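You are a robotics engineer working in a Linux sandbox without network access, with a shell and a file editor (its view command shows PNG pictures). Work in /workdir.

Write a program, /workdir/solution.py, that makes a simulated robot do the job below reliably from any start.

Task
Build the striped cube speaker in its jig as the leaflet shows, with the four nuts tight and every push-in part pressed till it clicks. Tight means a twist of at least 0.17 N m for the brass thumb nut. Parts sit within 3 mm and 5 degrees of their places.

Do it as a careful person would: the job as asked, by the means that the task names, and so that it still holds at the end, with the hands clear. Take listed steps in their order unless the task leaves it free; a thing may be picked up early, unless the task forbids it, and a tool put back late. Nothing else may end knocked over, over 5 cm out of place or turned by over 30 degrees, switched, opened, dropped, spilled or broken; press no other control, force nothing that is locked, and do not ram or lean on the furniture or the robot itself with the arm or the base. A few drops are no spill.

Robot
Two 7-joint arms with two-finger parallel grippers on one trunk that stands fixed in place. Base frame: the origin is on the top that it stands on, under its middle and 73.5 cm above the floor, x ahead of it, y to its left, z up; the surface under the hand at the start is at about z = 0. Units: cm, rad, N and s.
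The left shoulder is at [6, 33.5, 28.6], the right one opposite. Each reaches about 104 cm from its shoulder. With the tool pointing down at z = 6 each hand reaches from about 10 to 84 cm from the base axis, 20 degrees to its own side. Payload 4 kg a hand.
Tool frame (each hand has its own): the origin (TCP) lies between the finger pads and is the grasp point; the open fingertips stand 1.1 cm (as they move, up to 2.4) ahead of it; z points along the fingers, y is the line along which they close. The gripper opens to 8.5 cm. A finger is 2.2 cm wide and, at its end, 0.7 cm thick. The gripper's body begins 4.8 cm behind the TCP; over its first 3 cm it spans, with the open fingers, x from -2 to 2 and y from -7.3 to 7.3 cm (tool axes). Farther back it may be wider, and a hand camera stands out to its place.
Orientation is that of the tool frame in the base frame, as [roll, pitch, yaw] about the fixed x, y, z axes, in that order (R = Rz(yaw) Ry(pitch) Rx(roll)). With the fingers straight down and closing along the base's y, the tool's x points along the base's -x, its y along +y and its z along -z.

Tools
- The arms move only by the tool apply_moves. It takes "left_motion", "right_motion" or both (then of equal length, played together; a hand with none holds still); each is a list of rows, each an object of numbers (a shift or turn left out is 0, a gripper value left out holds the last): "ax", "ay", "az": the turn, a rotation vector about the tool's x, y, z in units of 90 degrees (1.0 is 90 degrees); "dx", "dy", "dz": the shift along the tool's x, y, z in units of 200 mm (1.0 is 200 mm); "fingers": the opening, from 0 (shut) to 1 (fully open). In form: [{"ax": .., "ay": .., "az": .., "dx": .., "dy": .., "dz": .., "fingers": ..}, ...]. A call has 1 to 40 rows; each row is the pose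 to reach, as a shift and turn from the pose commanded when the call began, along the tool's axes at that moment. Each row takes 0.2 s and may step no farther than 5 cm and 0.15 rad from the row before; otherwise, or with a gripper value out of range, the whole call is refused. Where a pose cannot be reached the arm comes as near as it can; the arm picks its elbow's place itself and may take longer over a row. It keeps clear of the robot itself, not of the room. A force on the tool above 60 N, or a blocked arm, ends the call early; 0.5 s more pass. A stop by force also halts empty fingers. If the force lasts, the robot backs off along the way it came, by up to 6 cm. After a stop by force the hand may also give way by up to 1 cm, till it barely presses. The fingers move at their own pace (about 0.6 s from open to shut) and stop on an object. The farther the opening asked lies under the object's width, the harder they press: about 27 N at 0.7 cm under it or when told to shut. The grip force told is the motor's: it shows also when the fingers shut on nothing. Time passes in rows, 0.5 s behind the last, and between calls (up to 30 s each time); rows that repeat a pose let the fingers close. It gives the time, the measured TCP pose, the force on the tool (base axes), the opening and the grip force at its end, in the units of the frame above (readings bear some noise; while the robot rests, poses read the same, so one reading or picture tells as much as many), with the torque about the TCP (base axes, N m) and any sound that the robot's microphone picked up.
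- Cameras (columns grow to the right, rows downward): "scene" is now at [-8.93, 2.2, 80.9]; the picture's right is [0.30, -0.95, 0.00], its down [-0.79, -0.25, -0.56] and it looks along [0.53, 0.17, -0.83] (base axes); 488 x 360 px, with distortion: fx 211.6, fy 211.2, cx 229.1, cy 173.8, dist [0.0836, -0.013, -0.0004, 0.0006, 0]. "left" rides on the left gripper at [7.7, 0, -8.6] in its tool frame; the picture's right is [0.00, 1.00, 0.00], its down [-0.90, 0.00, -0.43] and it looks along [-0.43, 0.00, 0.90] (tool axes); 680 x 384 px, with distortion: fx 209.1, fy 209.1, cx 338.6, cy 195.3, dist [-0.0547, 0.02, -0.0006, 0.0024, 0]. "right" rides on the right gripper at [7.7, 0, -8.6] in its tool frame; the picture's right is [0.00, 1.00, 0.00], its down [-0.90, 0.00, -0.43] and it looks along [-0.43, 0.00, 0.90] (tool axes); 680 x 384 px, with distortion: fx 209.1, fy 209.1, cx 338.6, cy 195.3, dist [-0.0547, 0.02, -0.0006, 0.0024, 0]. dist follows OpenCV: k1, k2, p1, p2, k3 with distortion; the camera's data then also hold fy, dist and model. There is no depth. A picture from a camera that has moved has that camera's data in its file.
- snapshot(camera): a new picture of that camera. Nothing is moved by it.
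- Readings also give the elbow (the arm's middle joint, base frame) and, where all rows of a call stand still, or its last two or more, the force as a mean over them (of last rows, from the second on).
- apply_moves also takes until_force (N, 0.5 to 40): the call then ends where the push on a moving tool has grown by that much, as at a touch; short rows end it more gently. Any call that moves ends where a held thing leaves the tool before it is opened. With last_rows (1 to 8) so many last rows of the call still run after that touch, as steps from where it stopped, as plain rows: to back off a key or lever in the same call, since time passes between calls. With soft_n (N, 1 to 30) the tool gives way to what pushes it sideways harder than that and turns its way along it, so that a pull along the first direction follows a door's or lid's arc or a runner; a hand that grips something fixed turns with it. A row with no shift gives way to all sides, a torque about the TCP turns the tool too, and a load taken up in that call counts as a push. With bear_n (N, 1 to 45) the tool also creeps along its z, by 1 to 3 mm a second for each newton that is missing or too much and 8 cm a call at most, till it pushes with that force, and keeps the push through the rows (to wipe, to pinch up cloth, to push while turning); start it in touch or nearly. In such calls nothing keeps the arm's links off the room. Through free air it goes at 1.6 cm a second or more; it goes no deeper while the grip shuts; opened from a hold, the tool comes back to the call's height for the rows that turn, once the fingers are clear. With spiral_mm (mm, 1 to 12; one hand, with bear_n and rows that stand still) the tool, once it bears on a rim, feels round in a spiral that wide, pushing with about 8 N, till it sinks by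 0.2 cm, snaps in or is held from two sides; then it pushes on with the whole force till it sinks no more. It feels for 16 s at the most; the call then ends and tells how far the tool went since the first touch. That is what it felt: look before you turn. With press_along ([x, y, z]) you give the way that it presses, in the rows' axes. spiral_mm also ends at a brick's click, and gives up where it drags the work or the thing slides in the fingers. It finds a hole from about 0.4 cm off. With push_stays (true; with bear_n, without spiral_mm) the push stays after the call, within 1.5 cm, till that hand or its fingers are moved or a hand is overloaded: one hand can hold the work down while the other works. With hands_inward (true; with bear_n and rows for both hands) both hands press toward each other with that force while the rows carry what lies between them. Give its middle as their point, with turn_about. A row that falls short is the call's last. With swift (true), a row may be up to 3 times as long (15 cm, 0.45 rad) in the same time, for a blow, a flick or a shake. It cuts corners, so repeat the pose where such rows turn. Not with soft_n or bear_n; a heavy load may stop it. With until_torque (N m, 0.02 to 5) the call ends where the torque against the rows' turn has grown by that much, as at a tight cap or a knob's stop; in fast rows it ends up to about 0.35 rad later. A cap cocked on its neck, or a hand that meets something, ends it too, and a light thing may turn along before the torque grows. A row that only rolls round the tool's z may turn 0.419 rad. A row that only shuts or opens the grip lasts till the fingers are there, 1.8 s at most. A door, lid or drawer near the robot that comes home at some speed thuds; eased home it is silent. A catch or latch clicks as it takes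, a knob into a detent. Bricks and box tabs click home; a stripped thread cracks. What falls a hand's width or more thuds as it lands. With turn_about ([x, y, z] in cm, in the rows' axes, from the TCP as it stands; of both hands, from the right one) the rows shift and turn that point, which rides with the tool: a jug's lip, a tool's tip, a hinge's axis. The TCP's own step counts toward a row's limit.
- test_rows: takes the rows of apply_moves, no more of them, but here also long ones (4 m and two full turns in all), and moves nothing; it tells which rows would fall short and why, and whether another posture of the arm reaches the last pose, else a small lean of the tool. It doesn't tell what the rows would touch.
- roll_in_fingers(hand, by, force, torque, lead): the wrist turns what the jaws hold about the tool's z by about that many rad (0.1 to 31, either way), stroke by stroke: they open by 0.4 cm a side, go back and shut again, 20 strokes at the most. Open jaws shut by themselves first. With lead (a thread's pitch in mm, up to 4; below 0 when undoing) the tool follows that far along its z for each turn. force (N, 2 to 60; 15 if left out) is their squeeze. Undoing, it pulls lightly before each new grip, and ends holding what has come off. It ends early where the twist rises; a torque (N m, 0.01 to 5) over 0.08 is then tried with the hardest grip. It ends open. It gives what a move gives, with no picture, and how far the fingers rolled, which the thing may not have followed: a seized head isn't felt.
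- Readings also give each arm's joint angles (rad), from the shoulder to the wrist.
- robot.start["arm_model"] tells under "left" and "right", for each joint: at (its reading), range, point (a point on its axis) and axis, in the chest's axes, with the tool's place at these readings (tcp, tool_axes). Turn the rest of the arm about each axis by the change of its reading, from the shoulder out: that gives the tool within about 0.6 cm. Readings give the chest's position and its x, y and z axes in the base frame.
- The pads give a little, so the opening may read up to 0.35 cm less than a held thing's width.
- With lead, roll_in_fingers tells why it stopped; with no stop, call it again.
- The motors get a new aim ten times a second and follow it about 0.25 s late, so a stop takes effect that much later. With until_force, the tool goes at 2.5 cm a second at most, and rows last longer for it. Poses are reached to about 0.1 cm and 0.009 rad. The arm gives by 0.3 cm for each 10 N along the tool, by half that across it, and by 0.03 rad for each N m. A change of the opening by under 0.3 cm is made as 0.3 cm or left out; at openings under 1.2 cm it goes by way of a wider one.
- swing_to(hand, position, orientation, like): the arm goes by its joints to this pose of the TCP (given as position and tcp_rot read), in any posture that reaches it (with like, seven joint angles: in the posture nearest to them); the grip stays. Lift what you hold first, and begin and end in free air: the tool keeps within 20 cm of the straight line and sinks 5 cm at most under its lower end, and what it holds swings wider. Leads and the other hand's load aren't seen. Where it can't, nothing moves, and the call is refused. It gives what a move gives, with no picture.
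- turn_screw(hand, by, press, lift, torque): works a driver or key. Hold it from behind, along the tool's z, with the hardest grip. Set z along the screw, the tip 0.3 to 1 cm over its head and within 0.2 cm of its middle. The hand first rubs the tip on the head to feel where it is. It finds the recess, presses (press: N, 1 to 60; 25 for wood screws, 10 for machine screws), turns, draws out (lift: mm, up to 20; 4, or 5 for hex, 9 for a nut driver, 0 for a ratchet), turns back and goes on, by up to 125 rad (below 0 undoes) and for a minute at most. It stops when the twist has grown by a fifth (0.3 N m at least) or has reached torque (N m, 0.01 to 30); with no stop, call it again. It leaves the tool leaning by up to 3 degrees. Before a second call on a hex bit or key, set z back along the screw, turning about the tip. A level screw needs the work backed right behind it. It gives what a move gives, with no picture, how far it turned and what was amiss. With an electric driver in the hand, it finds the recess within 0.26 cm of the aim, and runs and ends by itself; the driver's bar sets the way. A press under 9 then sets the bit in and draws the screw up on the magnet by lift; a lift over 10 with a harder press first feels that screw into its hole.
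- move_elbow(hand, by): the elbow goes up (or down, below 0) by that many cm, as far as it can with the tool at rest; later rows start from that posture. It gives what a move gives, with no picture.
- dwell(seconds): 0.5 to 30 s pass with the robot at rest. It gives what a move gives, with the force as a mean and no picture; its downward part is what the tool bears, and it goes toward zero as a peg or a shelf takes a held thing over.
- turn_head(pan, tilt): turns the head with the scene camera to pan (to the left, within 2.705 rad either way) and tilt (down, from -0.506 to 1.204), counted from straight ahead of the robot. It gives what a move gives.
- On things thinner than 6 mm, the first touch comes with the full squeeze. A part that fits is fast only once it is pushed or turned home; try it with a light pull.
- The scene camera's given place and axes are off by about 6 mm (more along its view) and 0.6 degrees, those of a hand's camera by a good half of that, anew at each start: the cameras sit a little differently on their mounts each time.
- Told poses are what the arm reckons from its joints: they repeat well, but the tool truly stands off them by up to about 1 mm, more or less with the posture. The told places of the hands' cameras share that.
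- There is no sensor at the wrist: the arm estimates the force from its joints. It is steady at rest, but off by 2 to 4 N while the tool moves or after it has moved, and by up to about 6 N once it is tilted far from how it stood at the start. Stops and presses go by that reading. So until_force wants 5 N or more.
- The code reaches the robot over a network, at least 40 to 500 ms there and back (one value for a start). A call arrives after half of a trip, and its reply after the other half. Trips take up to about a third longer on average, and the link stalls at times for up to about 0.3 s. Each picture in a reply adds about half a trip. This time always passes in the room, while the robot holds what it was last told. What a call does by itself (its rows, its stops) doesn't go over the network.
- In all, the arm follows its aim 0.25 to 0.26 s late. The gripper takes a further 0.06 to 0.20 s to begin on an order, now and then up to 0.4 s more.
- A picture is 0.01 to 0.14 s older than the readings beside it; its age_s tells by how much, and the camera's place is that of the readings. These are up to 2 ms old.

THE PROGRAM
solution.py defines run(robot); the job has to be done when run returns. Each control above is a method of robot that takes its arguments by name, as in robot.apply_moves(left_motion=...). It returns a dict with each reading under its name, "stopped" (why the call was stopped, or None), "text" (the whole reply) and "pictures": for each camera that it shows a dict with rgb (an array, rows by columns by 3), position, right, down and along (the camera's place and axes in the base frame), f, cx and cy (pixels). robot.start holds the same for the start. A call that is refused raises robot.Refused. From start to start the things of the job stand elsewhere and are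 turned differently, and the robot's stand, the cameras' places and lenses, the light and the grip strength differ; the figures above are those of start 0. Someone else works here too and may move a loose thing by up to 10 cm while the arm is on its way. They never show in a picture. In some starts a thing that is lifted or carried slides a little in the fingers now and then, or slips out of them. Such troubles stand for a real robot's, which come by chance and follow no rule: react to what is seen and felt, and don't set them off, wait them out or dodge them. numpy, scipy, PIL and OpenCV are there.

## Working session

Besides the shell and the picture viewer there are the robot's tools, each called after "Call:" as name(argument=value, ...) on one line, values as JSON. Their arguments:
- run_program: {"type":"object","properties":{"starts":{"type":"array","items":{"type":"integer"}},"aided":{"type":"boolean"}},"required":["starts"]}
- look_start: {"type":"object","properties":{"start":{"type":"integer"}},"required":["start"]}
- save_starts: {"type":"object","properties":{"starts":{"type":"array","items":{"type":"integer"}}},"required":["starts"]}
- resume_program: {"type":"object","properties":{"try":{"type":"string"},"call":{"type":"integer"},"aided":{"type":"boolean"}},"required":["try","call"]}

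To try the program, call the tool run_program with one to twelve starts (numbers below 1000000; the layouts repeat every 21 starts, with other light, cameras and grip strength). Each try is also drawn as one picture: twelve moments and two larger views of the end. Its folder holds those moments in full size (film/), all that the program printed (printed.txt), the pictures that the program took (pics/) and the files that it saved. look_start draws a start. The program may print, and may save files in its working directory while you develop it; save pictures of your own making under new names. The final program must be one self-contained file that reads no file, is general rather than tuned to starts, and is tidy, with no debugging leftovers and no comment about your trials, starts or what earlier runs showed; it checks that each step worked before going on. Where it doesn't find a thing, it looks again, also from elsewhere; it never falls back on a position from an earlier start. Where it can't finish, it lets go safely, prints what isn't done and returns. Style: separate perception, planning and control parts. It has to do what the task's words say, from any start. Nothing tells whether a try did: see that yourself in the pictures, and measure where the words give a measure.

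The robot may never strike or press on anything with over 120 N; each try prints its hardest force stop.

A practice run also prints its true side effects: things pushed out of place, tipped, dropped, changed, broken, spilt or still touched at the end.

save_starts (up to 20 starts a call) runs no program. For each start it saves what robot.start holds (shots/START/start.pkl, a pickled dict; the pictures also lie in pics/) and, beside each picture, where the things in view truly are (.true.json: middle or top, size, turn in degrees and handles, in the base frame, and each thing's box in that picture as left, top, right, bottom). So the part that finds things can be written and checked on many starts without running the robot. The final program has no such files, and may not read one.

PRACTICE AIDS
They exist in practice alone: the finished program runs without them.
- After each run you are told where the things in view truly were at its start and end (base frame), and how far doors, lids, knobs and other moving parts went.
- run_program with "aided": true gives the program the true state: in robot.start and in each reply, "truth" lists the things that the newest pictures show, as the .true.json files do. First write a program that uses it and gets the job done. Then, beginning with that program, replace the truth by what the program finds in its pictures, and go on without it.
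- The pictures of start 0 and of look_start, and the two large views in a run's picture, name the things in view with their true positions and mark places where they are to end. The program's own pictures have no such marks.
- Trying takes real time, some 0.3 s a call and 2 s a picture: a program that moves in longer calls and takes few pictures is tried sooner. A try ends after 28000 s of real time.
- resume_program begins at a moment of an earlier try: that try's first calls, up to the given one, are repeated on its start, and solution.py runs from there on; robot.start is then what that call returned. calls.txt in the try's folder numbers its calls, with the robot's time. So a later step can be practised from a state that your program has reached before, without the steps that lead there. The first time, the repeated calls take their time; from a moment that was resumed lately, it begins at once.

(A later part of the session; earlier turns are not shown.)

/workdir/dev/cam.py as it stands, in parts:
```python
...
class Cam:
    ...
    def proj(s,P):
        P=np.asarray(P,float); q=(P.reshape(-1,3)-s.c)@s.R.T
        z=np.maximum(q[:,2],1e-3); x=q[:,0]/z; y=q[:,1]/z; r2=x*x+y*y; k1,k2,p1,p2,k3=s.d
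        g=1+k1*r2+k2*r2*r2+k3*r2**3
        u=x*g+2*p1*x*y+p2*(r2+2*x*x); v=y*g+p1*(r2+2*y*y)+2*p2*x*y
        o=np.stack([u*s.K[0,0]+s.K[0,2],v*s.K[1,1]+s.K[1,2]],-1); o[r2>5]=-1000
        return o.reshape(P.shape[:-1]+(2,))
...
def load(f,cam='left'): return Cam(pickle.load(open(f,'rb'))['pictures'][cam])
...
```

Call:
run_program(starts=[10,11,12,13,14,15,16,17,18,19], aided=true)

```text
start 10: the program ran to its end; ended at 48 s after 23 calls; force stops 0; side effects: none; picture: runs/013_start10/film.png
truly, at the start (base frame, cm): felt damper middle [22.8, 26.8, 2.0], turned -162.0 degrees; birch ring middle [94.6, 27.5, 1.0], turned 175.0 degrees; walnut ring middle [76.4, 28.0, 1.0], turned 164.0 degrees; birch ring middle [75.1, 10.4, 1.0], turned 171.0 degrees; walnut ring middle [91.8, 12.0, 1.0], turned 178.0 degrees; birch driver board middle [39.2, 9.7, 0.8], turned 177.0 degrees; white cone driver middle [61.3, 26.6, 1.8], turned 165.0 degrees; walnut front plate middle [22.8, 8.5, 1.0], turned -174.0 degrees; battery pack middle [42.7, 22.8, 1.1], turned 148.0 degrees; amplifier module middle [36.8, 23.7, 1.1], turned -176.0 degrees; port tube middle [29.5, 27.9, 2.4], turned -168.0 degrees; brass thumb nut middle [56.4, 34.3, 0.7], turned -168.0 degrees; brass thumb nut middle [43.1, 32.6, 0.7], turned 158.0 degrees; brass thumb nut middle [32.5, 19.3, 0.7], turned 177.0 degrees; brass thumb nut middle [34.6, 30.5, 0.7], turned -151.0 degrees; copper dome tweeter middle [29.6, 33.7, 0.9], turned 167.0 degrees
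truly, at the end (base frame, cm): felt damper middle [22.8, 26.8, 2.0], turned -162.0 degrees; birch ring middle [94.6, 27.5, 1.0], turned 175.0 degrees; walnut ring middle [76.4, 28.0, 1.0], turned 164.0 degrees; birch ring middle [75.1, 10.4, 1.0], turned 171.0 degrees; walnut ring middle [91.8, 12.0, 1.0], turned 178.0 degrees; birch driver board middle [39.2, 9.7, 0.8], turned 177.0 degrees; white cone driver middle [61.3, 26.6, 1.8], turned 165.0 degrees; walnut front plate middle [22.8, 8.5, 1.0], turned -174.0 degrees; battery pack middle [42.7, 22.8, 1.1], turned 148.0 degrees; amplifier module middle [36.8, 23.7, 1.1], turned -176.0 degrees; port tube middle [29.5, 27.9, 2.4], turned -168.0 degrees; brass thumb nut middle [56.4, 34.3, 0.7], turned -168.0 degrees; brass thumb nut middle [43.1, 32.6, 0.7], turned 158.0 degrees; brass thumb nut middle [32.5, 19.3, 0.7], turned 177.0 degrees; brass thumb nut middle [34.6, 30.5, 0.7], turned -151.0 degrees; aluminium knob middle [14.8, 24.5, 0.8], turned -154.0 degrees

start 11: the program ran to its end; ended at 53 s after 23 calls; force stops 0; side effects: none; picture: runs/013_start11/film.png
truly, at the start (base frame, cm): felt damper middle [23.5, 23.8, 2.0], turned 154.0 degrees; birch ring middle [92.4, 26.8, 1.0], turned -163.0 degrees; walnut ring middle [76.7, 31.0, 1.0], turned 177.0 degrees; birch ring middle [73.7, 15.6, 1.0], turned -171.0 degrees; walnut ring middle [93.0, 10.7, 1.0], turned 172.0 degrees; birch driver board middle [42.3, 12.6, 0.8], turned 175.0 degrees; white cone driver middle [61.1, 30.9, 1.8], turned 165.0 degrees; walnut front plate middle [22.1, 12.8, 1.0], turned -169.0 degrees; battery pack middle [44.7, 25.2, 1.1], turned -154.0 degrees; amplifier module middle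 [32.7, 18.3, 1.1], turned 166.0 degrees; port tube middle [35.4, 25.6, 2.4], turned 164.0 degrees; brass thumb nut middle [42.9, 35.1, 0.7], turned 178.0 degrees; brass thumb nut middle [39.7, 30.0, 0.7], turned -172.0 degrees; brass thumb nut middle [33.7, 33.7, 0.7], turned -172.0 degrees; brass thumb nut middle [28.3, 27.9, 0.7], turned 176.0 degrees; copper dome tweeter middle [16.6, 22.5, 0.9], turned 164.0 degrees
truly, at the end (base frame, cm): felt damper middle [23.5, 23.8, 2.0], turned 154.0 degrees; birch ring middle [92.4, 26.8, 1.0], turned -163.0 degrees; walnut ring middle [76.7, 31.0, 1.0], turned 177.0 degrees; birch ring middle [73.7, 15.6, 1.0], turned -171.0 degrees; walnut ring middle [93.0, 10.7, 1.0], turned 172.0 degrees; birch driver board middle [42.3, 12.6, 0.8], turned 175.0 degrees; white cone driver middle [61.1, 30.9, 1.8], turned 165.0 degrees; walnut front plate middle [22.1, 12.8, 1.0], turned -169.0 degrees; battery pack middle [44.7, 25.2, 1.1], turned -154.0 degrees; amplifier module middle [32.7, 18.3, 1.1], turned 166.0 degrees; port tube middle [35.4, 25.6, 2.4], turned 164.0 degrees; brass thumb nut middle [42.9, 35.1, 0.7], turned 178.0 degrees; brass thumb nut middle [39.7, 30.0, 0.7], turned -172.0 degrees; brass thumb nut middle [33.7, 33.7, 0.7], turned -172.0 degrees; brass thumb nut middle [28.3, 27.9, 0.7], turned 176.0 degrees; copper dome tweeter middle [16.6, 22.5, 0.9], turned 164.0 degrees

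start 12: the program ran to its end; ended at 48 s after 23 calls; force stops 0; side effects: none; picture: runs/013_start12/film.png
truly, at the start (base frame, cm): felt damper middle [32.0, 29.9, 2.0], turned 155.0 degrees; birch ring middle [90.7, 29.2, 1.0], turned -171.0 degrees; walnut ring middle [75.5, 31.6, 1.0], turned 178.0 degrees; birch ring middle [74.6, 14.7, 1.0], turned 180.0 degrees; walnut ring middle [96.8, 10.9, 1.0], turned -169.0 degrees; birch driver board middle [36.6, 12.1, 0.8], turned 175.0 degrees; white cone driver middle [62.1, 26.8, 1.8], turned -153.0 degrees; walnut front plate middle [18.1, 13.2, 1.0], turned -166.0 degrees; battery pack middle [47.1, 16.3, 1.1], turned 174.0 degrees; amplifier module middle [35.9, 23.0, 1.1], turned 176.0 degrees; port tube middle [30.8, 21.9, 2.4], turned -146.0 degrees; brass thumb nut middle [45.2, 29.9, 0.7], turned 174.0 degrees; brass thumb nut middle [38.9, 35.6, 0.7], turned -161.0 degrees; brass thumb nut middle [40.2, 29.8, 0.7], turned 175.0 degrees; brass thumb nut middle [27.9, 36.0, 0.7], turned -174.0 degrees; copper dome tweeter middle [21.5, 23.0, 0.9], turned 169.0 degrees
truly, at the end (base frame, cm): felt damper middle [32.0, 29.9, 2.0], turned 155.0 degrees; birch ring middle [90.7, 29.2, 1.0], turned -171.0 degrees; walnut ring middle [75.5, 31.6, 1.0], turned 178.0 degrees; birch ring middle [74.6, 14.7, 1.0], turned 180.0 degrees; walnut ring middle [96.8, 10.9, 1.0], turned -169.0 degrees; birch driver board middle [36.6, 12.1, 0.8], turned 175.0 degrees; white cone driver middle [62.1, 26.8, 1.8], turned -153.0 degrees; walnut front plate middle [18.1, 13.2, 1.0], turned -166.0 degrees; battery pack middle [47.1, 16.3, 1.1], turned 174.0 degrees; amplifier module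 middle [35.9, 23.0, 1.1], turned 176.0 degrees; port tube middle [30.8, 21.9, 2.4], turned -146.0 degrees; brass thumb nut middle [45.2, 29.9, 0.7], turned 174.0 degrees; brass thumb nut middle [38.9, 35.6, 0.7], turned -161.0 degrees; brass thumb nut middle [40.2, 29.8, 0.7], turned 175.0 degrees; brass thumb nut middle [27.9, 36.0, 0.7], turned -174.0 degrees; copper dome tweeter middle [21.5, 23.0, 0.9], turned 169.0 degrees

start 13: the program ran to its end; ended at 49 s after 23 calls; force stops 0; side effects: none; picture: runs/013_start13/film.png
truly, at the start (base frame, cm): felt damper middle [32.2, 20.8, 2.0], turned 180.0 degrees; birch ring middle [98.0, 27.2, 1.0], turned -175.0 degrees; walnut ring middle [83.3, 27.0, 1.0], turned 173.0 degrees; birch ring middle [79.0, 11.8, 1.0], turned 180.0 degrees; walnut ring middle [93.6, 11.1, 1.0], turned 179.0 degrees; birch driver board middle [43.2, 10.5, 0.8], turned 167.0 degrees; white cone driver middle [67.2, 25.6, 1.8], turned -169.0 degrees; walnut front plate middle [27.5, 11.2, 1.0], turned 175.0 degrees; battery pack middle [51.4, 21.9, 1.1], turned -167.0 degrees; amplifier module middle [42.3, 24.7, 1.1], turned -159.0 degrees; port tube middle [37.9, 26.1, 2.4], turned 180.0 degrees; brass thumb nut middle [48.9, 30.0, 0.7], turned 169.0 degrees; brass thumb nut middle [45.2, 36.0, 0.7], turned 160.0 degrees; brass thumb nut middle [38.3, 32.2, 0.7], turned -165.0 degrees; brass thumb nut middle [32.0, 33.8, 0.7], turned 175.0 degrees; copper dome tweeter middle [37.6, 36.4, 0.9], turned -175.0 degrees
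truly, at the end (base frame, cm): felt damper middle [32.2, 20.8, 2.0], turned 180.0 degrees; birch ring middle [98.0, 27.2, 1.0], turned -175.0 degrees; walnut ring middle [83.3, 27.0, 1.0], turned 173.0 degrees; birch ring middle [79.0, 11.8, 1.0], turned 180.0 degrees; walnut ring middle [93.6, 11.1, 1.0], turned 179.0 degrees; birch driver board middle [43.2, 10.5, 0.8], turned 167.0 degrees; white cone driver middle [67.2, 25.6, 1.8], turned -169.0 degrees; walnut front plate middle [27.5, 11.2, 1.0], turned 175.0 degrees; battery pack middle [51.4, 21.9, 1.1], turned -167.0 degrees; amplifier module middle [42.3, 24.7, 1.1], turned -159.0 degrees; port tube middle [37.9, 26.1, 2.4], turned 180.0 degrees; brass thumb nut middle [48.9, 30.0, 0.7], turned 169.0 degrees; brass thumb nut middle [45.2, 36.0, 0.7], turned 160.0 degrees; brass thumb nut middle [32.0, 33.8, 0.7], turned 175.0 degrees; copper dome tweeter middle [37.6, 36.4, 0.9], turned -175.0 degrees; aluminium knob middle [22.2, 24.5, 0.8], turned 152.0 degrees

start 14: the program ran to its end; ended at 51 s after 23 calls; force stops 0; side effects: none; picture: runs/013_start14/film.png
truly, at the start (base frame, cm): felt damper middle [28.8, 20.6, 2.0], turned -153.0 degrees; birch ring middle [92.7, 27.1, 1.0], turned 165.0 degrees; walnut ring middle [76.2, 30.2, 1.0], turned 173.0 degrees; birch ring middle [76.5, 9.6, 1.0], turned 180.0 degrees; walnut ring middle [95.0, 11.6, 1.0], turned 175.0 degrees; birch driver board middle [36.8, 8.6, 0.8], turned 171.0 degrees; white cone driver middle [63.8, 24.4, 1.8], turned -144.0 degrees; walnut front plate middle [21.8, 10.4, 1.0], turned -175.0 degrees; battery pack middle [46.8, 24.3, 1.1], turned -176.0 degrees; amplifier module middle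 [36.8, 27.0, 1.1], turned -175.0 degrees; port tube middle [34.3, 21.5, 2.4], turned 171.0 degrees; brass thumb nut middle [45.4, 34.1, 0.7], turned 160.0 degrees; brass thumb nut middle [41.8, 23.4, 0.7], turned 176.0 degrees; brass thumb nut middle [39.8, 32.9, 0.7], turned -157.0 degrees; brass thumb nut middle [30.5, 34.2, 0.7], turned 152.0 degrees; copper dome tweeter middle [20.7, 26.4, 0.9], turned 172.0 degrees
truly, at the end (base frame, cm): felt damper middle [28.8, 20.6, 2.0], turned -153.0 degrees; birch ring middle [92.7, 27.1, 1.0], turned 165.0 degrees; walnut ring middle [76.2, 30.2, 1.0], turned 173.0 degrees; birch ring middle [76.5, 9.6, 1.0], turned 180.0 degrees; walnut ring middle [95.0, 11.6, 1.0], turned 175.0 degrees; birch driver board middle [36.8, 8.6, 0.8], turned 171.0 degrees; white cone driver middle [63.8, 24.4, 1.8], turned -144.0 degrees; walnut front plate middle [21.8, 10.4, 1.0], turned -175.0 degrees; battery pack middle [46.8, 24.3, 1.1], turned -176.0 degrees; amplifier module middle [36.8, 27.0, 1.1], turned -175.0 degrees; port tube middle [34.3, 21.5, 2.4], turned 171.0 degrees; brass thumb nut middle [45.4, 34.1, 0.7], turned 160.0 degrees; brass thumb nut middle [41.8, 23.4, 0.7], turned 176.0 degrees; brass thumb nut middle [39.8, 32.9, 0.7], turned -157.0 degrees; brass thumb nut middle [30.5, 34.2, 0.7], turned 152.0 degrees; copper dome tweeter middle [20.7, 26.4, 0.9], turned 172.0 degrees

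start 15: the program ran to its end; ended at 51 s after 23 calls; force stops 0; side effects: none; picture: runs/013_start15/film.png
truly, at the start (base frame, cm): felt damper middle [29.5, 24.1, 2.0], turned -178.0 degrees; birch ring middle [98.1, 27.8, 1.0], turned -166.0 degrees; walnut ring middle [79.5, 28.1, 1.0], turned 180.0 degrees; birch ring middle [79.9, 13.3, 1.0], turned 175.0 degrees; walnut ring middle [97.0, 12.1, 1.0], turned 170.0 degrees; birch driver board middle [47.5, 13.4, 0.8], turned 179.0 degrees; white cone driver middle [66.9, 27.3, 1.8], turned -165.0 degrees; walnut front plate middle [25.9, 13.8, 1.0], turned 171.0 degrees; battery pack middle [49.8, 25.2, 1.1], turned -172.0 degrees; amplifier module middle [45.3, 26.3, 1.1], turned -175.0 degrees; port tube middle [39.4, 24.5, 2.4], turned 164.0 degrees; brass thumb nut middle [48.9, 31.6, 0.7], turned -175.0 degrees; brass thumb nut middle [43.8, 32.2, 0.7], turned -165.0 degrees; brass thumb nut middle [38.3, 35.5, 0.7], turned -168.0 degrees; brass thumb nut middle [38.8, 29.9, 0.7], turned -161.0 degrees; copper dome tweeter middle [30.4, 35.1, 0.9], turned -147.0 degrees
truly, at the end (base frame, cm): felt damper middle [29.5, 24.1, 2.0], turned -178.0 degrees; birch ring middle [98.1, 27.8, 1.0], turned -166.0 degrees; walnut ring middle [79.5, 28.1, 1.0], turned 180.0 degrees; birch ring middle [79.9, 13.3, 1.0], turned 175.0 degrees; walnut ring middle [97.0, 12.1, 1.0], turned 170.0 degrees; birch driver board middle [47.5, 13.4, 0.8], turned 179.0 degrees; white cone driver middle [66.9, 27.3, 1.8], turned -165.0 degrees; walnut front plate middle [25.9, 13.8, 1.0], turned 171.0 degrees; battery pack middle [49.8, 25.2, 1.1], turned -172.0 degrees; amplifier module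 middle [45.3, 26.3, 1.1], turned -175.0 degrees; port tube middle [39.4, 24.5, 2.4], turned 164.0 degrees; brass thumb nut middle [48.9, 31.6, 0.7], turned -175.0 degrees; brass thumb nut middle [43.8, 32.2, 0.7], turned -165.0 degrees; brass thumb nut middle [38.3, 35.5, 0.7], turned -168.0 degrees; brass thumb nut middle [38.8, 29.9, 0.7], turned -161.0 degrees; copper dome tweeter middle [30.4, 35.1, 0.9], turned -147.0 degrees

start 16: the program ran to its end; ended at 47 s after 23 calls; force stops 0; side effects: none; picture: runs/013_start16/film.png
truly, at the start (base frame, cm): felt damper middle [26.6, 32.0, 2.0], turned -163.0 degrees; birch ring middle [96.4, 28.8, 1.0], turned 156.0 degrees; walnut ring middle [79.4, 28.0, 1.0], turned 172.0 degrees; birch ring middle [75.8, 11.6, 1.0], turned 176.0 degrees; walnut ring middle [95.8, 12.8, 1.0], turned 179.0 degrees; birch driver board middle [38.5, 11.8, 0.8], turned -176.0 degrees; white cone driver middle [61.5, 26.1, 1.8], turned 150.0 degrees; walnut front plate middle [19.5, 10.1, 1.0], turned 175.0 degrees; battery pack middle [44.0, 23.6, 1.1], turned -174.0 degrees; amplifier module middle [48.2, 18.8, 1.1], turned -176.0 degrees; port tube middle [39.4, 23.4, 2.4], turned -169.0 degrees; brass thumb nut middle [45.0, 33.7, 0.7], turned -167.0 degrees; brass thumb nut middle [39.3, 29.2, 0.7], turned -171.0 degrees; brass thumb nut middle [33.8, 34.5, 0.7], turned 155.0 degrees; brass thumb nut middle [40.0, 33.6, 0.7], turned 164.0 degrees; copper dome tweeter middle [18.9, 25.0, 0.9], turned 158.0 degrees
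truly, at the end (base frame, cm): felt damper middle [26.6, 32.0, 2.0], turned -163.0 degrees; birch ring middle [96.4, 28.8, 1.0], turned 156.0 degrees; walnut ring middle [79.4, 28.0, 1.0], turned 172.0 degrees; birch ring middle [75.8, 11.6, 1.0], turned 176.0 degrees; walnut ring middle [95.8, 12.8, 1.0], turned 179.0 degrees; birch driver board middle [38.5, 11.8, 0.8], turned -176.0 degrees; white cone driver middle [61.5, 26.1, 1.8], turned 150.0 degrees; walnut front plate middle [19.5, 10.1, 1.0], turned 175.0 degrees; battery pack middle [44.0, 23.6, 1.1], turned -174.0 degrees; amplifier module middle [48.2, 18.8, 1.1], turned -176.0 degrees; port tube middle [39.4, 23.4, 2.4], turned -169.0 degrees; brass thumb nut middle [45.0, 33.7, 0.7], turned -167.0 degrees; brass thumb nut middle [39.3, 29.2, 0.7], turned -171.0 degrees; brass thumb nut middle [33.8, 34.5, 0.7], turned 155.0 degrees; brass thumb nut middle [40.0, 33.6, 0.7], turned 164.0 degrees; copper dome tweeter middle [18.9, 25.0, 0.9], turned 158.0 degrees

start 17: the program ran to its end; ended at 47 s after 23 calls; force stops 0; side effects: none; picture: runs/013_start17/film.png
truly, at the start (base frame, cm): felt damper middle [36.6, 23.1, 2.0], turned -178.0 degrees; birch ring middle [102.4, 28.8, 1.0], turned 171.0 degrees; walnut ring middle [83.9, 28.1, 1.0], turned -174.0 degrees; birch ring middle [84.7, 8.7, 1.0], turned -174.0 degrees; walnut ring middle [100.3, 13.7, 1.0], turned 172.0 degrees; birch driver board middle [53.2, 12.1, 0.8], turned -179.0 degrees; white cone driver middle [72.1, 24.2, 1.8], turned -176.0 degrees; walnut front plate middle [28.0, 13.9, 1.0], turned -179.0 degrees; battery pack middle [65.9, 33.5, 1.1], turned 163.0 degrees; amplifier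 module middle [46.9, 22.1, 1.1], turned -168.0 degrees; port tube middle [48.7, 29.7, 2.4], turned -166.0 degrees; brass thumb nut middle [53.4, 25.7, 0.7], turned -162.0 degrees; brass thumb nut middle [39.7, 17.9, 0.7], turned 151.0 degrees; brass thumb nut middle [48.1, 35.8, 0.7], turned -148.0 degrees; brass thumb nut middle [44.4, 30.8, 0.7], turned 175.0 degrees; copper dome tweeter middle [38.3, 29.0, 0.9], turned 170.0 degrees
truly, at the end (base frame, cm): felt damper middle [36.6, 23.1, 2.0], turned -178.0 degrees; birch ring middle [102.4, 28.8, 1.0], turned 171.0 degrees; walnut ring middle [83.9, 28.1, 1.0], turned -174.0 degrees; birch ring middle [84.7, 8.7, 1.0], turned -174.0 degrees; walnut ring middle [100.3, 13.7, 1.0], turned 172.0 degrees; birch driver board middle [53.2, 12.1, 0.8], turned -179.0 degrees; white cone driver middle [72.1, 24.2, 1.8], turned -176.0 degrees; walnut front plate middle [28.0, 13.9, 1.0], turned -179.0 degrees; battery pack middle [65.9, 33.5, 1.1], turned 163.0 degrees; amplifier module middle [46.9, 22.1, 1.1], turned -168.0 degrees; port tube middle [48.7, 29.7, 2.4], turned -166.0 degrees; brass thumb nut middle [53.4, 25.7, 0.7], turned -162.0 degrees; brass thumb nut middle [39.7, 17.9, 0.7], turned 151.0 degrees; brass thumb nut middle [48.1, 35.8, 0.7], turned -148.0 degrees; brass thumb nut middle [44.4, 30.8, 0.7], turned 175.0 degrees; copper dome tweeter middle [38.3, 29.0, 0.9], turned 170.0 degrees

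start 18: the program ran to its end; ended at 47 s after 23 calls; force stops 0; side effects: none; picture: runs/013_start18/film.png
truly, at the start (base frame, cm): felt damper middle [28.5, 23.2, 2.0], turned -165.0 degrees; birch ring middle [92.2, 26.6, 1.0], turned 165.0 degrees; walnut ring middle [75.1, 29.5, 1.0], turned 178.0 degrees; birch ring middle [71.8, 10.7, 1.0], turned -177.0 degrees; walnut ring middle [94.9, 11.0, 1.0], turned -176.0 degrees; birch driver board middle [39.7, 11.5, 0.8], turned 169.0 degrees; white cone driver middle [63.5, 24.8, 1.8], turned -157.0 degrees; walnut front plate middle [23.8, 12.2, 1.0], turned 169.0 degrees; battery pack middle [56.2, 32.6, 1.1], turned -169.0 degrees; amplifier module middle [38.7, 31.0, 1.1], turned 162.0 degrees; port tube middle [41.2, 21.9, 2.4], turned 178.0 degrees; brass thumb nut middle [46.1, 23.1, 0.7], turned 161.0 degrees; brass thumb nut middle [45.8, 28.4, 0.7], turned -148.0 degrees; brass thumb nut middle [32.5, 34.1, 0.7], turned -178.0 degrees; brass thumb nut middle [37.2, 36.5, 0.7], turned -180.0 degrees; copper dome tweeter middle [29.6, 27.5, 0.9], turned 167.0 degrees
truly, at the end (base frame, cm): felt damper middle [28.5, 23.2, 2.0], turned -165.0 degrees; birch ring middle [92.2, 26.6, 1.0], turned 165.0 degrees; walnut ring middle [75.1, 29.5, 1.0], turned 178.0 degrees; birch ring middle [71.8, 10.7, 1.0], turned -177.0 degrees; walnut ring middle [94.9, 11.0, 1.0], turned -176.0 degrees; birch driver board middle [39.7, 11.5, 0.8], turned 169.0 degrees; white cone driver middle [63.5, 24.8, 1.8], turned -157.0 degrees; walnut front plate middle [23.8, 12.2, 1.0], turned 169.0 degrees; battery pack middle [56.2, 32.6, 1.1], turned -169.0 degrees; amplifier module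 middle [38.7, 31.0, 1.1], turned 162.0 degrees; port tube middle [41.2, 21.9, 2.4], turned 178.0 degrees; brass thumb nut middle [46.1, 23.1, 0.7], turned 161.0 degrees; brass thumb nut middle [45.8, 28.4, 0.7], turned -148.0 degrees; brass thumb nut middle [32.5, 34.1, 0.7], turned -178.0 degrees; brass thumb nut middle [37.2, 36.5, 0.7], turned -180.0 degrees; copper dome tweeter middle [29.6, 27.5, 0.9], turned 167.0 degrees

start 19: the program ran to its end; ended at 48 s after 23 calls; force stops 0; side effects: none; picture: runs/013_start19/film.png
truly, at the start (base frame, cm): felt damper middle [28.8, 27.9, 2.0], turned 155.0 degrees; birch ring middle [92.9, 29.4, 1.0], turned 167.0 degrees; walnut ring middle [76.2, 26.7, 1.0], turned 168.0 degrees; birch ring middle [74.1, 11.5, 1.0], turned 176.0 degrees; walnut ring middle [95.0, 12.2, 1.0], turned -169.0 degrees; birch driver board middle [38.0, 12.4, 0.8], turned 177.0 degrees; white cone driver middle [61.8, 23.6, 1.8], turned -150.0 degrees; walnut front plate middle [22.0, 9.1, 1.0], turned -177.0 degrees; battery pack middle [45.2, 22.9, 1.1], turned -172.0 degrees; amplifier module middle [36.9, 29.3, 1.1], turned -165.0 degrees; port tube middle [45.6, 28.4, 2.4], turned 163.0 degrees; brass thumb nut middle [47.7, 34.4, 0.7], turned -170.0 degrees; brass thumb nut middle [42.0, 34.7, 0.7], turned 163.0 degrees; brass thumb nut middle [35.9, 35.7, 0.7], turned -173.0 degrees; brass thumb nut middle [30.1, 35.5, 0.7], turned 164.0 degrees; copper dome tweeter middle [14.7, 20.3, 0.9], turned -168.0 degrees
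truly, at the end (base frame, cm): felt damper middle [28.8, 27.9, 2.0], turned 155.0 degrees; birch ring middle [92.9, 29.4, 1.0], turned 167.0 degrees; walnut ring middle [76.2, 26.7, 1.0], turned 168.0 degrees; birch ring middle [74.1, 11.5, 1.0], turned 176.0 degrees; walnut ring middle [95.0, 12.2, 1.0], turned -169.0 degrees; birch driver board middle [38.0, 12.4, 0.8], turned 177.0 degrees; white cone driver middle [61.8, 23.6, 1.8], turned -150.0 degrees; walnut front plate middle [22.0, 9.1, 1.0], turned -177.0 degrees; battery pack middle [45.2, 22.9, 1.1], turned -172.0 degrees; amplifier module middle [36.9, 29.3, 1.1], turned -165.0 degrees; port tube middle [45.6, 28.4, 2.4], turned 163.0 degrees; brass thumb nut middle [47.7, 34.4, 0.7], turned -170.0 degrees; brass thumb nut middle [42.0, 34.7, 0.7], turned 163.0 degrees; brass thumb nut middle [35.9, 35.7, 0.7], turned -173.0 degrees; brass thumb nut middle [30.1, 35.5, 0.7], turned 164.0 degrees; copper dome tweeter middle [14.7, 20.3, 0.9], turned -168.0 degrees
```

View /workdir/dev/v/a.png

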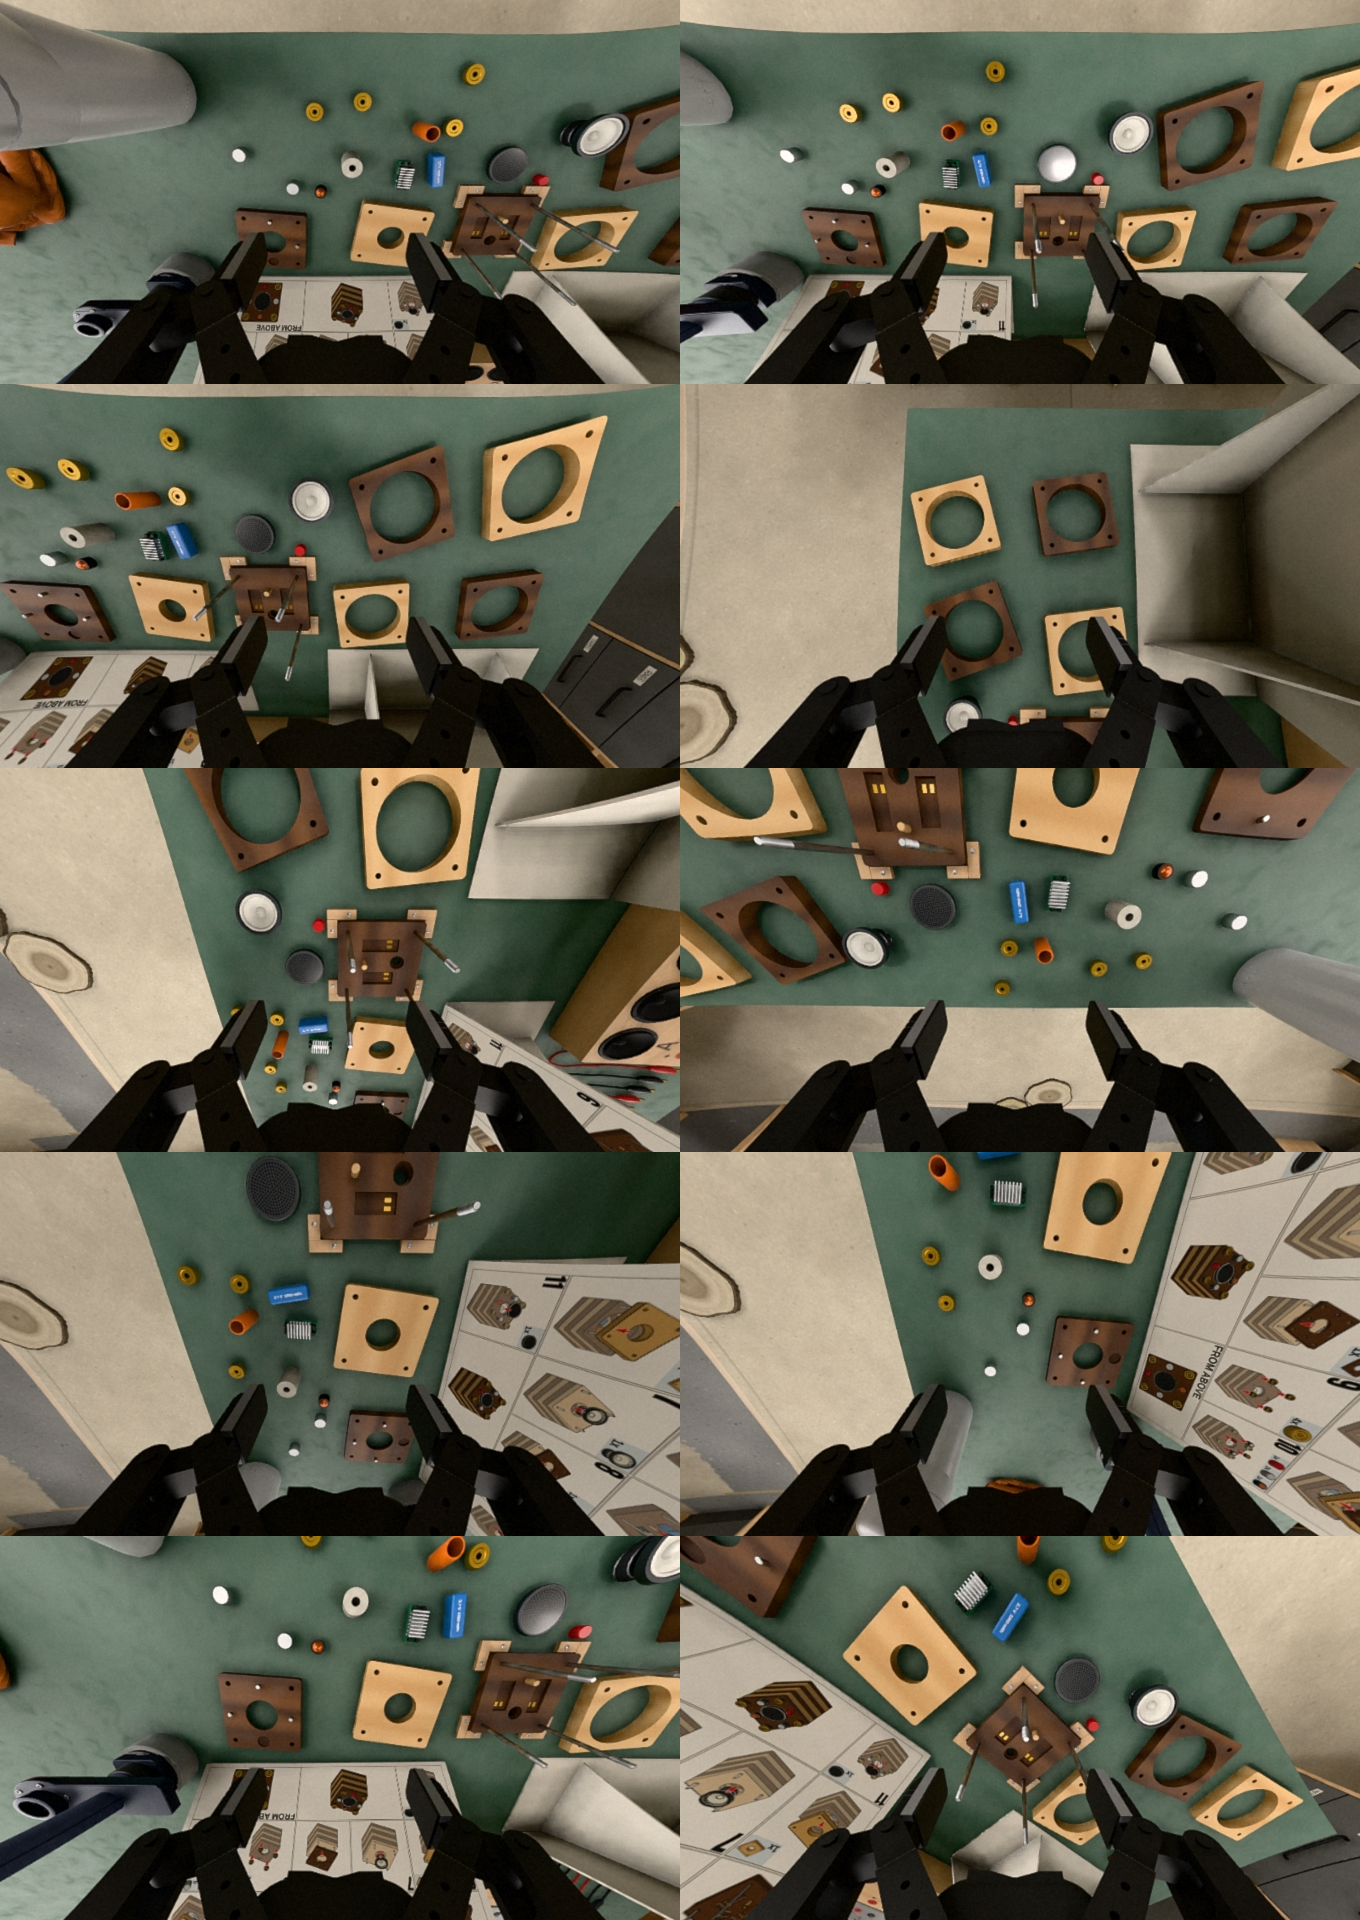

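```bash
cd /workdir
cat > src/10_geometry.py <<'EOF'
# ======================================================================================
# Geometry helpers.  A pose is a 4 x 4 matrix; lengths are in cm, angles in rad.
# ======================================================================================

PI = np.pi
UP = np.array([0.0, 0.0, 1.0])
FINGERS_DOWN = np.diag([-1.0, 1.0, -1.0, 1.0])


def pose_of(position=(0, 0, 0), turn=(0, 0, 0)):
    """The pose with this position and this rotation vector."""
    pose = np.eye(4)
    pose[:3, :3] = cv2.Rodrigues(np.array(turn, float))[0]
    pose[:3, 3] = position
    return pose


def flat_pose(x, y, z=0.0, yaw=0.0):
    return pose_of((x, y, z), (0, 0, yaw))


def shifted(pose, shift):
    """The pose moved along the base frame's axes."""
    return pose_of(shift) @ pose


def inverse(pose):
    return np.linalg.inv(pose)


def apply(pose, points):
    return np.asarray(points, float) @ pose[:3, :3].T + pose[:3, 3]


def turn_of(pose):
    return Rotation.from_matrix(pose[:3, :3]).as_rotvec()


def yaw_of(pose):
    return np.arctan2(pose[1, 0], pose[0, 0])


def tilt_of(pose):
    return np.arccos(min(1.0, pose[2, 2]))


def wrap(angle, period=2 * PI):
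    return (angle + period / 2) % period - period / 2


def norm(vector, axis=None):
    return np.linalg.norm(vector, axis=axis)


def gap_between(a, b):
    """Level distance of two poses."""
    return norm(a[:2, 3] - b[:2, 3])


def tool_pose(position, yaw, lean=(0, 0)):
    """Fingers down, turned by yaw, then leaned so that they point towards (x, y) = lean."""
    return pose_of(position, (lean[1], -lean[0], 0)) @ flat_pose(0, 0, 0, yaw) @ FINGERS_DOWN


def yaw_and_lean(tool):
    """The inverse of tool_pose."""
    along = tool[:3, 2]
    level = norm(along[:2])
    lean = along[:2] * np.arctan2(level, -along[2]) / max(level, 1e-9)
    return yaw_of(pose_of(turn=(-lean[1], lean[0], 0)) @ tool @ FINGERS_DOWN), lean


def corners(xs, ys, zs):
    return np.array([(x, y, z) for x in xs for y in ys for z in zs], float)
EOF
cat > dev/col.py <<'EOF'
from cam import *
import glob
np.set_printoptions(suppress=True,linewidth=200,precision=2)
def sv(s): return pickle.load(open(glob.glob(f'/workdir/runs/01[23]_start{s}/sv.pkl')[0],'rb'))
for s in range(0,20,1):
    o=[]
    for v in sv(s)[:10]:
        c=Cam(v['pic']); g=np.stack(np.meshgrid(np.arange(14,104,.5),np.arange(5,37,.5),[0.]),-1).reshape(-1,3)
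        u=np.round(c.proj(g)).astype(int); ok=(u[:,0]>=0)&(u[:,0]<680)&(u[:,1]>=0)&(u[:,1]<215); u=u[ok]
        px=c.rgb[u[:,1],u[:,0]].astype(float); px=px[(px[:,1]>px[:,0]*1.1)&(px[:,1]>px[:,2])&(px[:,1]>30)]
        l=np.log(px+8); o.append([np.median(px[:,1]),np.median(l[:,0]-l[:,1]),np.median(l[:,2]-l[:,1])])
    o=np.array(o); print(s,o[:,0].astype(int),o[:,1].min().round(2),o[:,1].max().round(2),o[:,2].min().round(2),o[:,2].max().round(2))
EOF
cd dev; python3 col.py
```

```text
0 [117 121 137 125 116 128 122 119 115 118] -0.25 -0.21 -0.17 -0.13
1 [100  98 107  96  93  94  96  97  90  96] -0.21 -0.17 -0.19 -0.17
2 [89 94 88 79 76 82 84 83 87 88] -0.34 -0.3 -0.17 -0.14
3 [157 155 162 150 145 157 155 152 151 155] -0.22 -0.19 -0.18 -0.16
4 [76 80 76 76 69 75 76 74 78 66] -0.28 -0.23 -0.24 -0.19
5 [ 95 105  96  89  88  93  80  92  96  96] -0.21 -0.17 -0.18 -0.16
6 [ 97 112  98  99  91 101  97  93  91  93] -0.27 -0.23 -0.16 -0.13
7 [100  98  97  95  89  97  93 104  94  91] -0.23 -0.19 -0.17 -0.15
8 [62 67 65 55 54 57 53 67 59 63] -0.26 -0.2 -0.32 -0.23
9 [79 87 85 77 76 86 67 79 73 87] -0.31 -0.24 -0.12 -0.1
10 [87 85 80 67 65 78 92 88 81 81] -0.32 -0.25 -0.24 -0.19
11 [75 73 65 67 68 72 77 76 66 66] -0.3 -0.24 -0.31 -0.24
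12 [91 86 83 87 81 84 88 88 77 88] -0.25 -0.2 -0.23 -0.19
13 [111 112 106 105 108 108  97 105 106  94] -0.25 -0.21 -0.15 -0.11
14 [ 96  94  92  86  82  97  92 101  90  85] -0.18 -0.15 -0.26 -0.2
15 [ 95  90  94  88  86 100  94  99 103  89] -0.3 -0.27 -0.05 -0.03
16 [112 120 110 103 105 102  96 101 108 101] -0.23 -0.18 -0.26 -0.21
17 [91 91 85 62 78 78 81 86 90 85] -0.26 -0.22 -0.27 -0.16
18 [115 116 106 111  95 104 112 105 101 106] -0.19 -0.15 -0.21 -0.18
19 [107 104 104 107  96 102  90  94  98  90] -0.3 -0.22 -0.13 -0.1
```

```bash
cd /workdir; cat > src/00_head.py <<'EOF'
"""Builds the striped cube speaker in its jig with the left arm and its hand camera."""

from dataclasses import dataclass, field

import cv2
import numpy as np
from scipy.spatial.transform import Rotation
EOF
cat > src/15_hand.py <<'EOF'
# ======================================================================================
# The shape of the hand, in the tool frame.
# ======================================================================================

FULL_OPENING = 8.5
FINGER_HALF_WIDTH = 1.1
FINGER_THICKNESS = 1.25
CAMERA_PITCH = 0.4454
CAMERA_IN_TOOL = pose_of((7.69, 0, -8.69), (0, -CAMERA_PITCH, 0)) @ flat_pose(0, 0, 0, PI / 2)


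def tip_reach(opening):
    """How far the fingertips stand ahead of the TCP: they swing on an arc."""
    return np.sqrt(5.715 ** 2 - (opening / 2 - 0.5) ** 2) - 3.21


def finger_hulls(opening):
    """Convex hulls round the fingers, their links and the palm."""
    half, tip = opening / 2, tip_reach(opening)
    finger = corners((-FINGER_HALF_WIDTH, FINGER_HALF_WIDTH), (half, half + FINGER_THICKNESS), (tip - 3.9, tip))
    links = np.vstack([corners((-1.95, 1.95), (half - 0.1, half + 3.1), [tip - 4.0]),
                       corners((-1.95, 1.95), (0.5, 7.4), [-6.5])])
    palm = corners((-2, 2), (0, 3.75), (-4.7, -6.5))
    return [hull * (1, side, 1) for hull in (finger, links, palm) for side in (1, -1)]
EOF
cat > src/30_view.py <<'EOF'
# ======================================================================================
# Perception: pictures of the hand camera.
# ======================================================================================

TABLE_X, TABLE_Y = (6.0, 114.0), (0.0, 42.0)


class Camera:
    """What all pictures share: how the camera truly sits on its mount, and the table's colour."""

    def __init__(self):
        self.mount = np.eye(4)
        self.table_colour = None


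class View:
    """One picture with its camera pose and a mask of the pixels that the hand hides."""

    def __init__(self, camera, picture, opening):
        self.camera = camera
        self.rgb = np.asarray(picture["rgb"], np.float32)
        self.focal = np.array([picture["f"], picture["fy"]])
        self.middle = np.array([picture["cx"], picture["cy"]])
        self.distortion = picture["dist"]
        axes = np.array([picture["right"], picture["down"], picture["along"]]).T
        self.told = pose_of(picture["position"], Rotation.from_matrix(axes).as_rotvec())
        self.tool = self.told @ inverse(CAMERA_IN_TOOL)
        self.opening = opening
        self.hidden = self._hand_mask()
        self.tone = self._tones()

    @property
    def pose(self):
        return self.told @ self.camera.mount

    @property
    def eye(self):
        return self.pose[:3, 3]

    def project(self, points, pose=None):
        """Pixel coordinates of points in the base frame; far outside where they can't be seen."""
        local = apply(inverse(self.pose if pose is None else pose), points)
        depth = np.maximum(local[..., 2], 1e-3)
        x, y = local[..., 0] / depth, local[..., 1] / depth
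        k1, k2, p1, p2, k3 = self.distortion
        r2 = np.minimum(x * x + y * y, 6.0)
        scale = 1 + r2 * (k1 + r2 * (k2 + r2 * k3))
        u = x * scale + 2 * p1 * x * y + p2 * (r2 + 2 * x * x)
        v = y * scale + 2 * p2 * x * y + p1 * (r2 + 2 * y * y)
        pixels = np.stack([u, v], -1) * self.focal + self.middle
        pixels[r2 >= 6.0] = -1000
        return pixels

    def shows(self, pixels):
        """Whether these pixels lie in the picture and clear of the hand."""
        rows, columns = self.hidden.shape
        u, v = np.round(pixels[..., 0]).astype(int), np.round(pixels[..., 1]).astype(int)
        return ~self.hidden[np.clip(v, 0, rows - 1), np.clip(u, 0, columns - 1)]

    @staticmethod
    def sample(image, pixels, how=cv2.INTER_LINEAR):
        """The image's values at a two-dimensional array of pixel coordinates."""
        return cv2.remap(image, pixels.astype(np.float32), None, how)

    def _hand_mask(self):
        mask = np.zeros(self.rgb.shape[:2], np.uint8)
        to_camera = inverse(CAMERA_IN_TOOL @ self.camera.mount)
        for hull in finger_hulls(self.opening):
            local = apply(to_camera, hull)
            pixels = local[:, :2] / local[:, 2:] * self.focal + self.middle
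            cv2.fillConvexPoly(mask, cv2.convexHull(np.round(pixels).astype(np.int32)), 1)
        mask[-45:] = mask[:2] = mask[:, :2] = mask[:, -2:] = 1
        return cv2.dilate(mask, np.ones((5, 5), np.uint8)).astype(bool)

    def _tones(self):
        """Per pixel: lightness, redness and blueness as log ratios to the green table's."""
        logs = np.log(self.rgb + 10)
        grid = corners(np.arange(*TABLE_X, 0.7), np.arange(*TABLE_Y, 0.7), [0])
        pixels = self.project(grid)
        pixels = pixels[self.shows(pixels)].astype(int)
        seen = logs[pixels[:, 1], pixels[:, 0]]
        green = seen[(seen[:, 1] > seen[:, 0] + 0.08) & (seen[:, 1] > seen[:, 2] - 0.03)]
        if len(green) > 150 or self.camera.table_colour is None:
            self.camera.table_colour = np.median(green, axis=0)
        r, g, b = np.moveaxis(logs - self.camera.table_colour, -1, 0)
        return np.stack([(r + g + b) / 3, r - g, b - g], -1).astype(np.float32)
EOF
cat > dev/dv.py <<'EOF'
import glob,pickle,sys,time
for f in sorted(glob.glob('/workdir/src/*.py')): exec(compile(open(f).read(),f,'exec'))
np.set_printoptions(suppress=True,linewidth=200,precision=2)
def sv(s): return pickle.load(open(glob.glob(f'/workdir/runs/01[23]_start{s}/sv.pkl')[0],'rb'))
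def views(s):
    S=sv(s);cam=Camera();T={}
    for v in S:
        for t in v['truth']: T[(t['name'],tuple(t['centre']))]=t
    return cam,[View(cam,v['pic'],v['w']) for v in S[:10]],list(T.values())
def save(n,im,k=1):
    im=np.clip(im,0,255).astype(np.uint8)
    if k!=1: im=cv2.resize(im,None,fx=k,fy=k,interpolation=cv2.INTER_CUBIC)
    cv2.imwrite(f'/workdir/dev/v/{n}.png',im[...,::-1] if im.ndim==3 else im)
EOF
cd dev; python3 - <<'EOF'
from dv import *
print(CAMERA_IN_TOOL)
import collections
D=collections.defaultdict(list)
spec={'birch ring':(.95,[(4.4,3.),(-4.4,3),(3,-4.4)]),'walnut ring':(.95,[(4.4,3.),(-4.4,3),(3,-4.4)]),'felt damper':(2,[(.9,0),(0,.9),(-.9,0)]),'white cone driver':(1.7,[(1,0),(0,1)]),'battery pack':(1.1,[(.5,1.9),(-.5,-1.9)]),'port tube':(2.4,[(.89,0),(0,.89),(-.89,0),(0,0)]),'brass thumb nut':(.7,[(.7,0),(0,.7),(-.7,0)]),'copper dome tweeter':(.8,[(0,0),(.3,0)]),'aluminium knob':(.8,[(0,0)]),'power button':(.8,[(0,0)]),'round grille':(.6,[(1,0),(0,1)]),'amplifier module':(1.1,[(0,0),(0,.2)])}
names=collections.Counter()
for s in range(20):
    cam,V,T=views(s); names.update(t['name'] for t in T)
    for t in T:
        if t['name'] in spec:
            dz,pts=spec[t['name']];P=apply(flat_pose(*t['centre'],np.radians(t['yaw'])),[(*p,dz) for p in pts])
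            for v in V:
                u=v.project(P);ok=v.shows(u)&(norm((P-v.eye)[:,:2],1)<30)
                if ok.any(): D[t['name']]+=list(v.sample(v.tone,u[ok][None])[0])
print(names)
for k,a in D.items(): print(f'{k:22s}',len(a),*[np.percentile(np.array(a)[:,i],[5,25,50,75,95]) for i in range(3)])
EOF
```

```text
[[ 0.   -0.9  -0.43  7.69]
 [ 1.    0.    0.    0.  ]
 [ 0.   -0.43  0.9  -8.69]
 [ 0.    0.    0.    1.  ]]
Counter({'brass thumb nut': 80, 'birch ring': 40, 'walnut ring': 40, 'felt damper': 20, 'birch driver board': 20, 'white cone driver': 20, 'walnut front plate': 20, 'battery pack': 20, 'amplifier module': 20, 'port tube': 20, 'copper dome tweeter': 20})
felt damper            337 [-0.07  0.63  0.76  0.84  0.96] [0.19 0.23 0.24 0.27 0.3 ] [0.02 0.06 0.08 0.11 0.15]
birch ring             295 [0.28 0.58 0.64 0.7  0.82] [0.25 0.38 0.42 0.45 0.5 ] [-0.25 -0.22 -0.19 -0.16 -0.12]
walnut ring            313 [-0.35 -0.22 -0.13 -0.04  0.05] [0.33 0.47 0.54 0.59 0.66] [-0.36 -0.25 -0.17 -0.1  -0.01]
white cone driver      206 [0.55 0.7  0.77 0.84 0.94] [0.19 0.21 0.23 0.25 0.28] [0.06 0.08 0.1  0.12 0.16]
battery pack           317 [-0.37  0.03  0.19  0.37  0.67] [-0.91 -0.64 -0.38 -0.16  0.  ] [0.11 0.44 0.54 0.61 0.67]
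amplifier module       278 [-0.08  0.24  0.41  0.6   0.82] [0.16 0.19 0.2  0.22 0.25] [0.1  0.13 0.15 0.16 0.2 ]
port tube              512 [-1.71 -1.14 -0.43 -0.04  0.22] [0.08 0.59 0.89 1.14 1.57] [-1.44 -0.87 -0.53 -0.18  0.09]
brass thumb nut        1351 [-0.88 -0.36 -0.14  0.13  0.6 ] [0.23 0.4  0.45 0.48 0.54] [-1.81 -1.44 -1.19 -0.85 -0.29]
copper dome tweeter    188 [-0.7  -0.34 -0.01  0.22  0.6 ] [0.18 0.63 0.78 0.88 0.97] [-1.22 -0.7  -0.46 -0.2   0.03]
```

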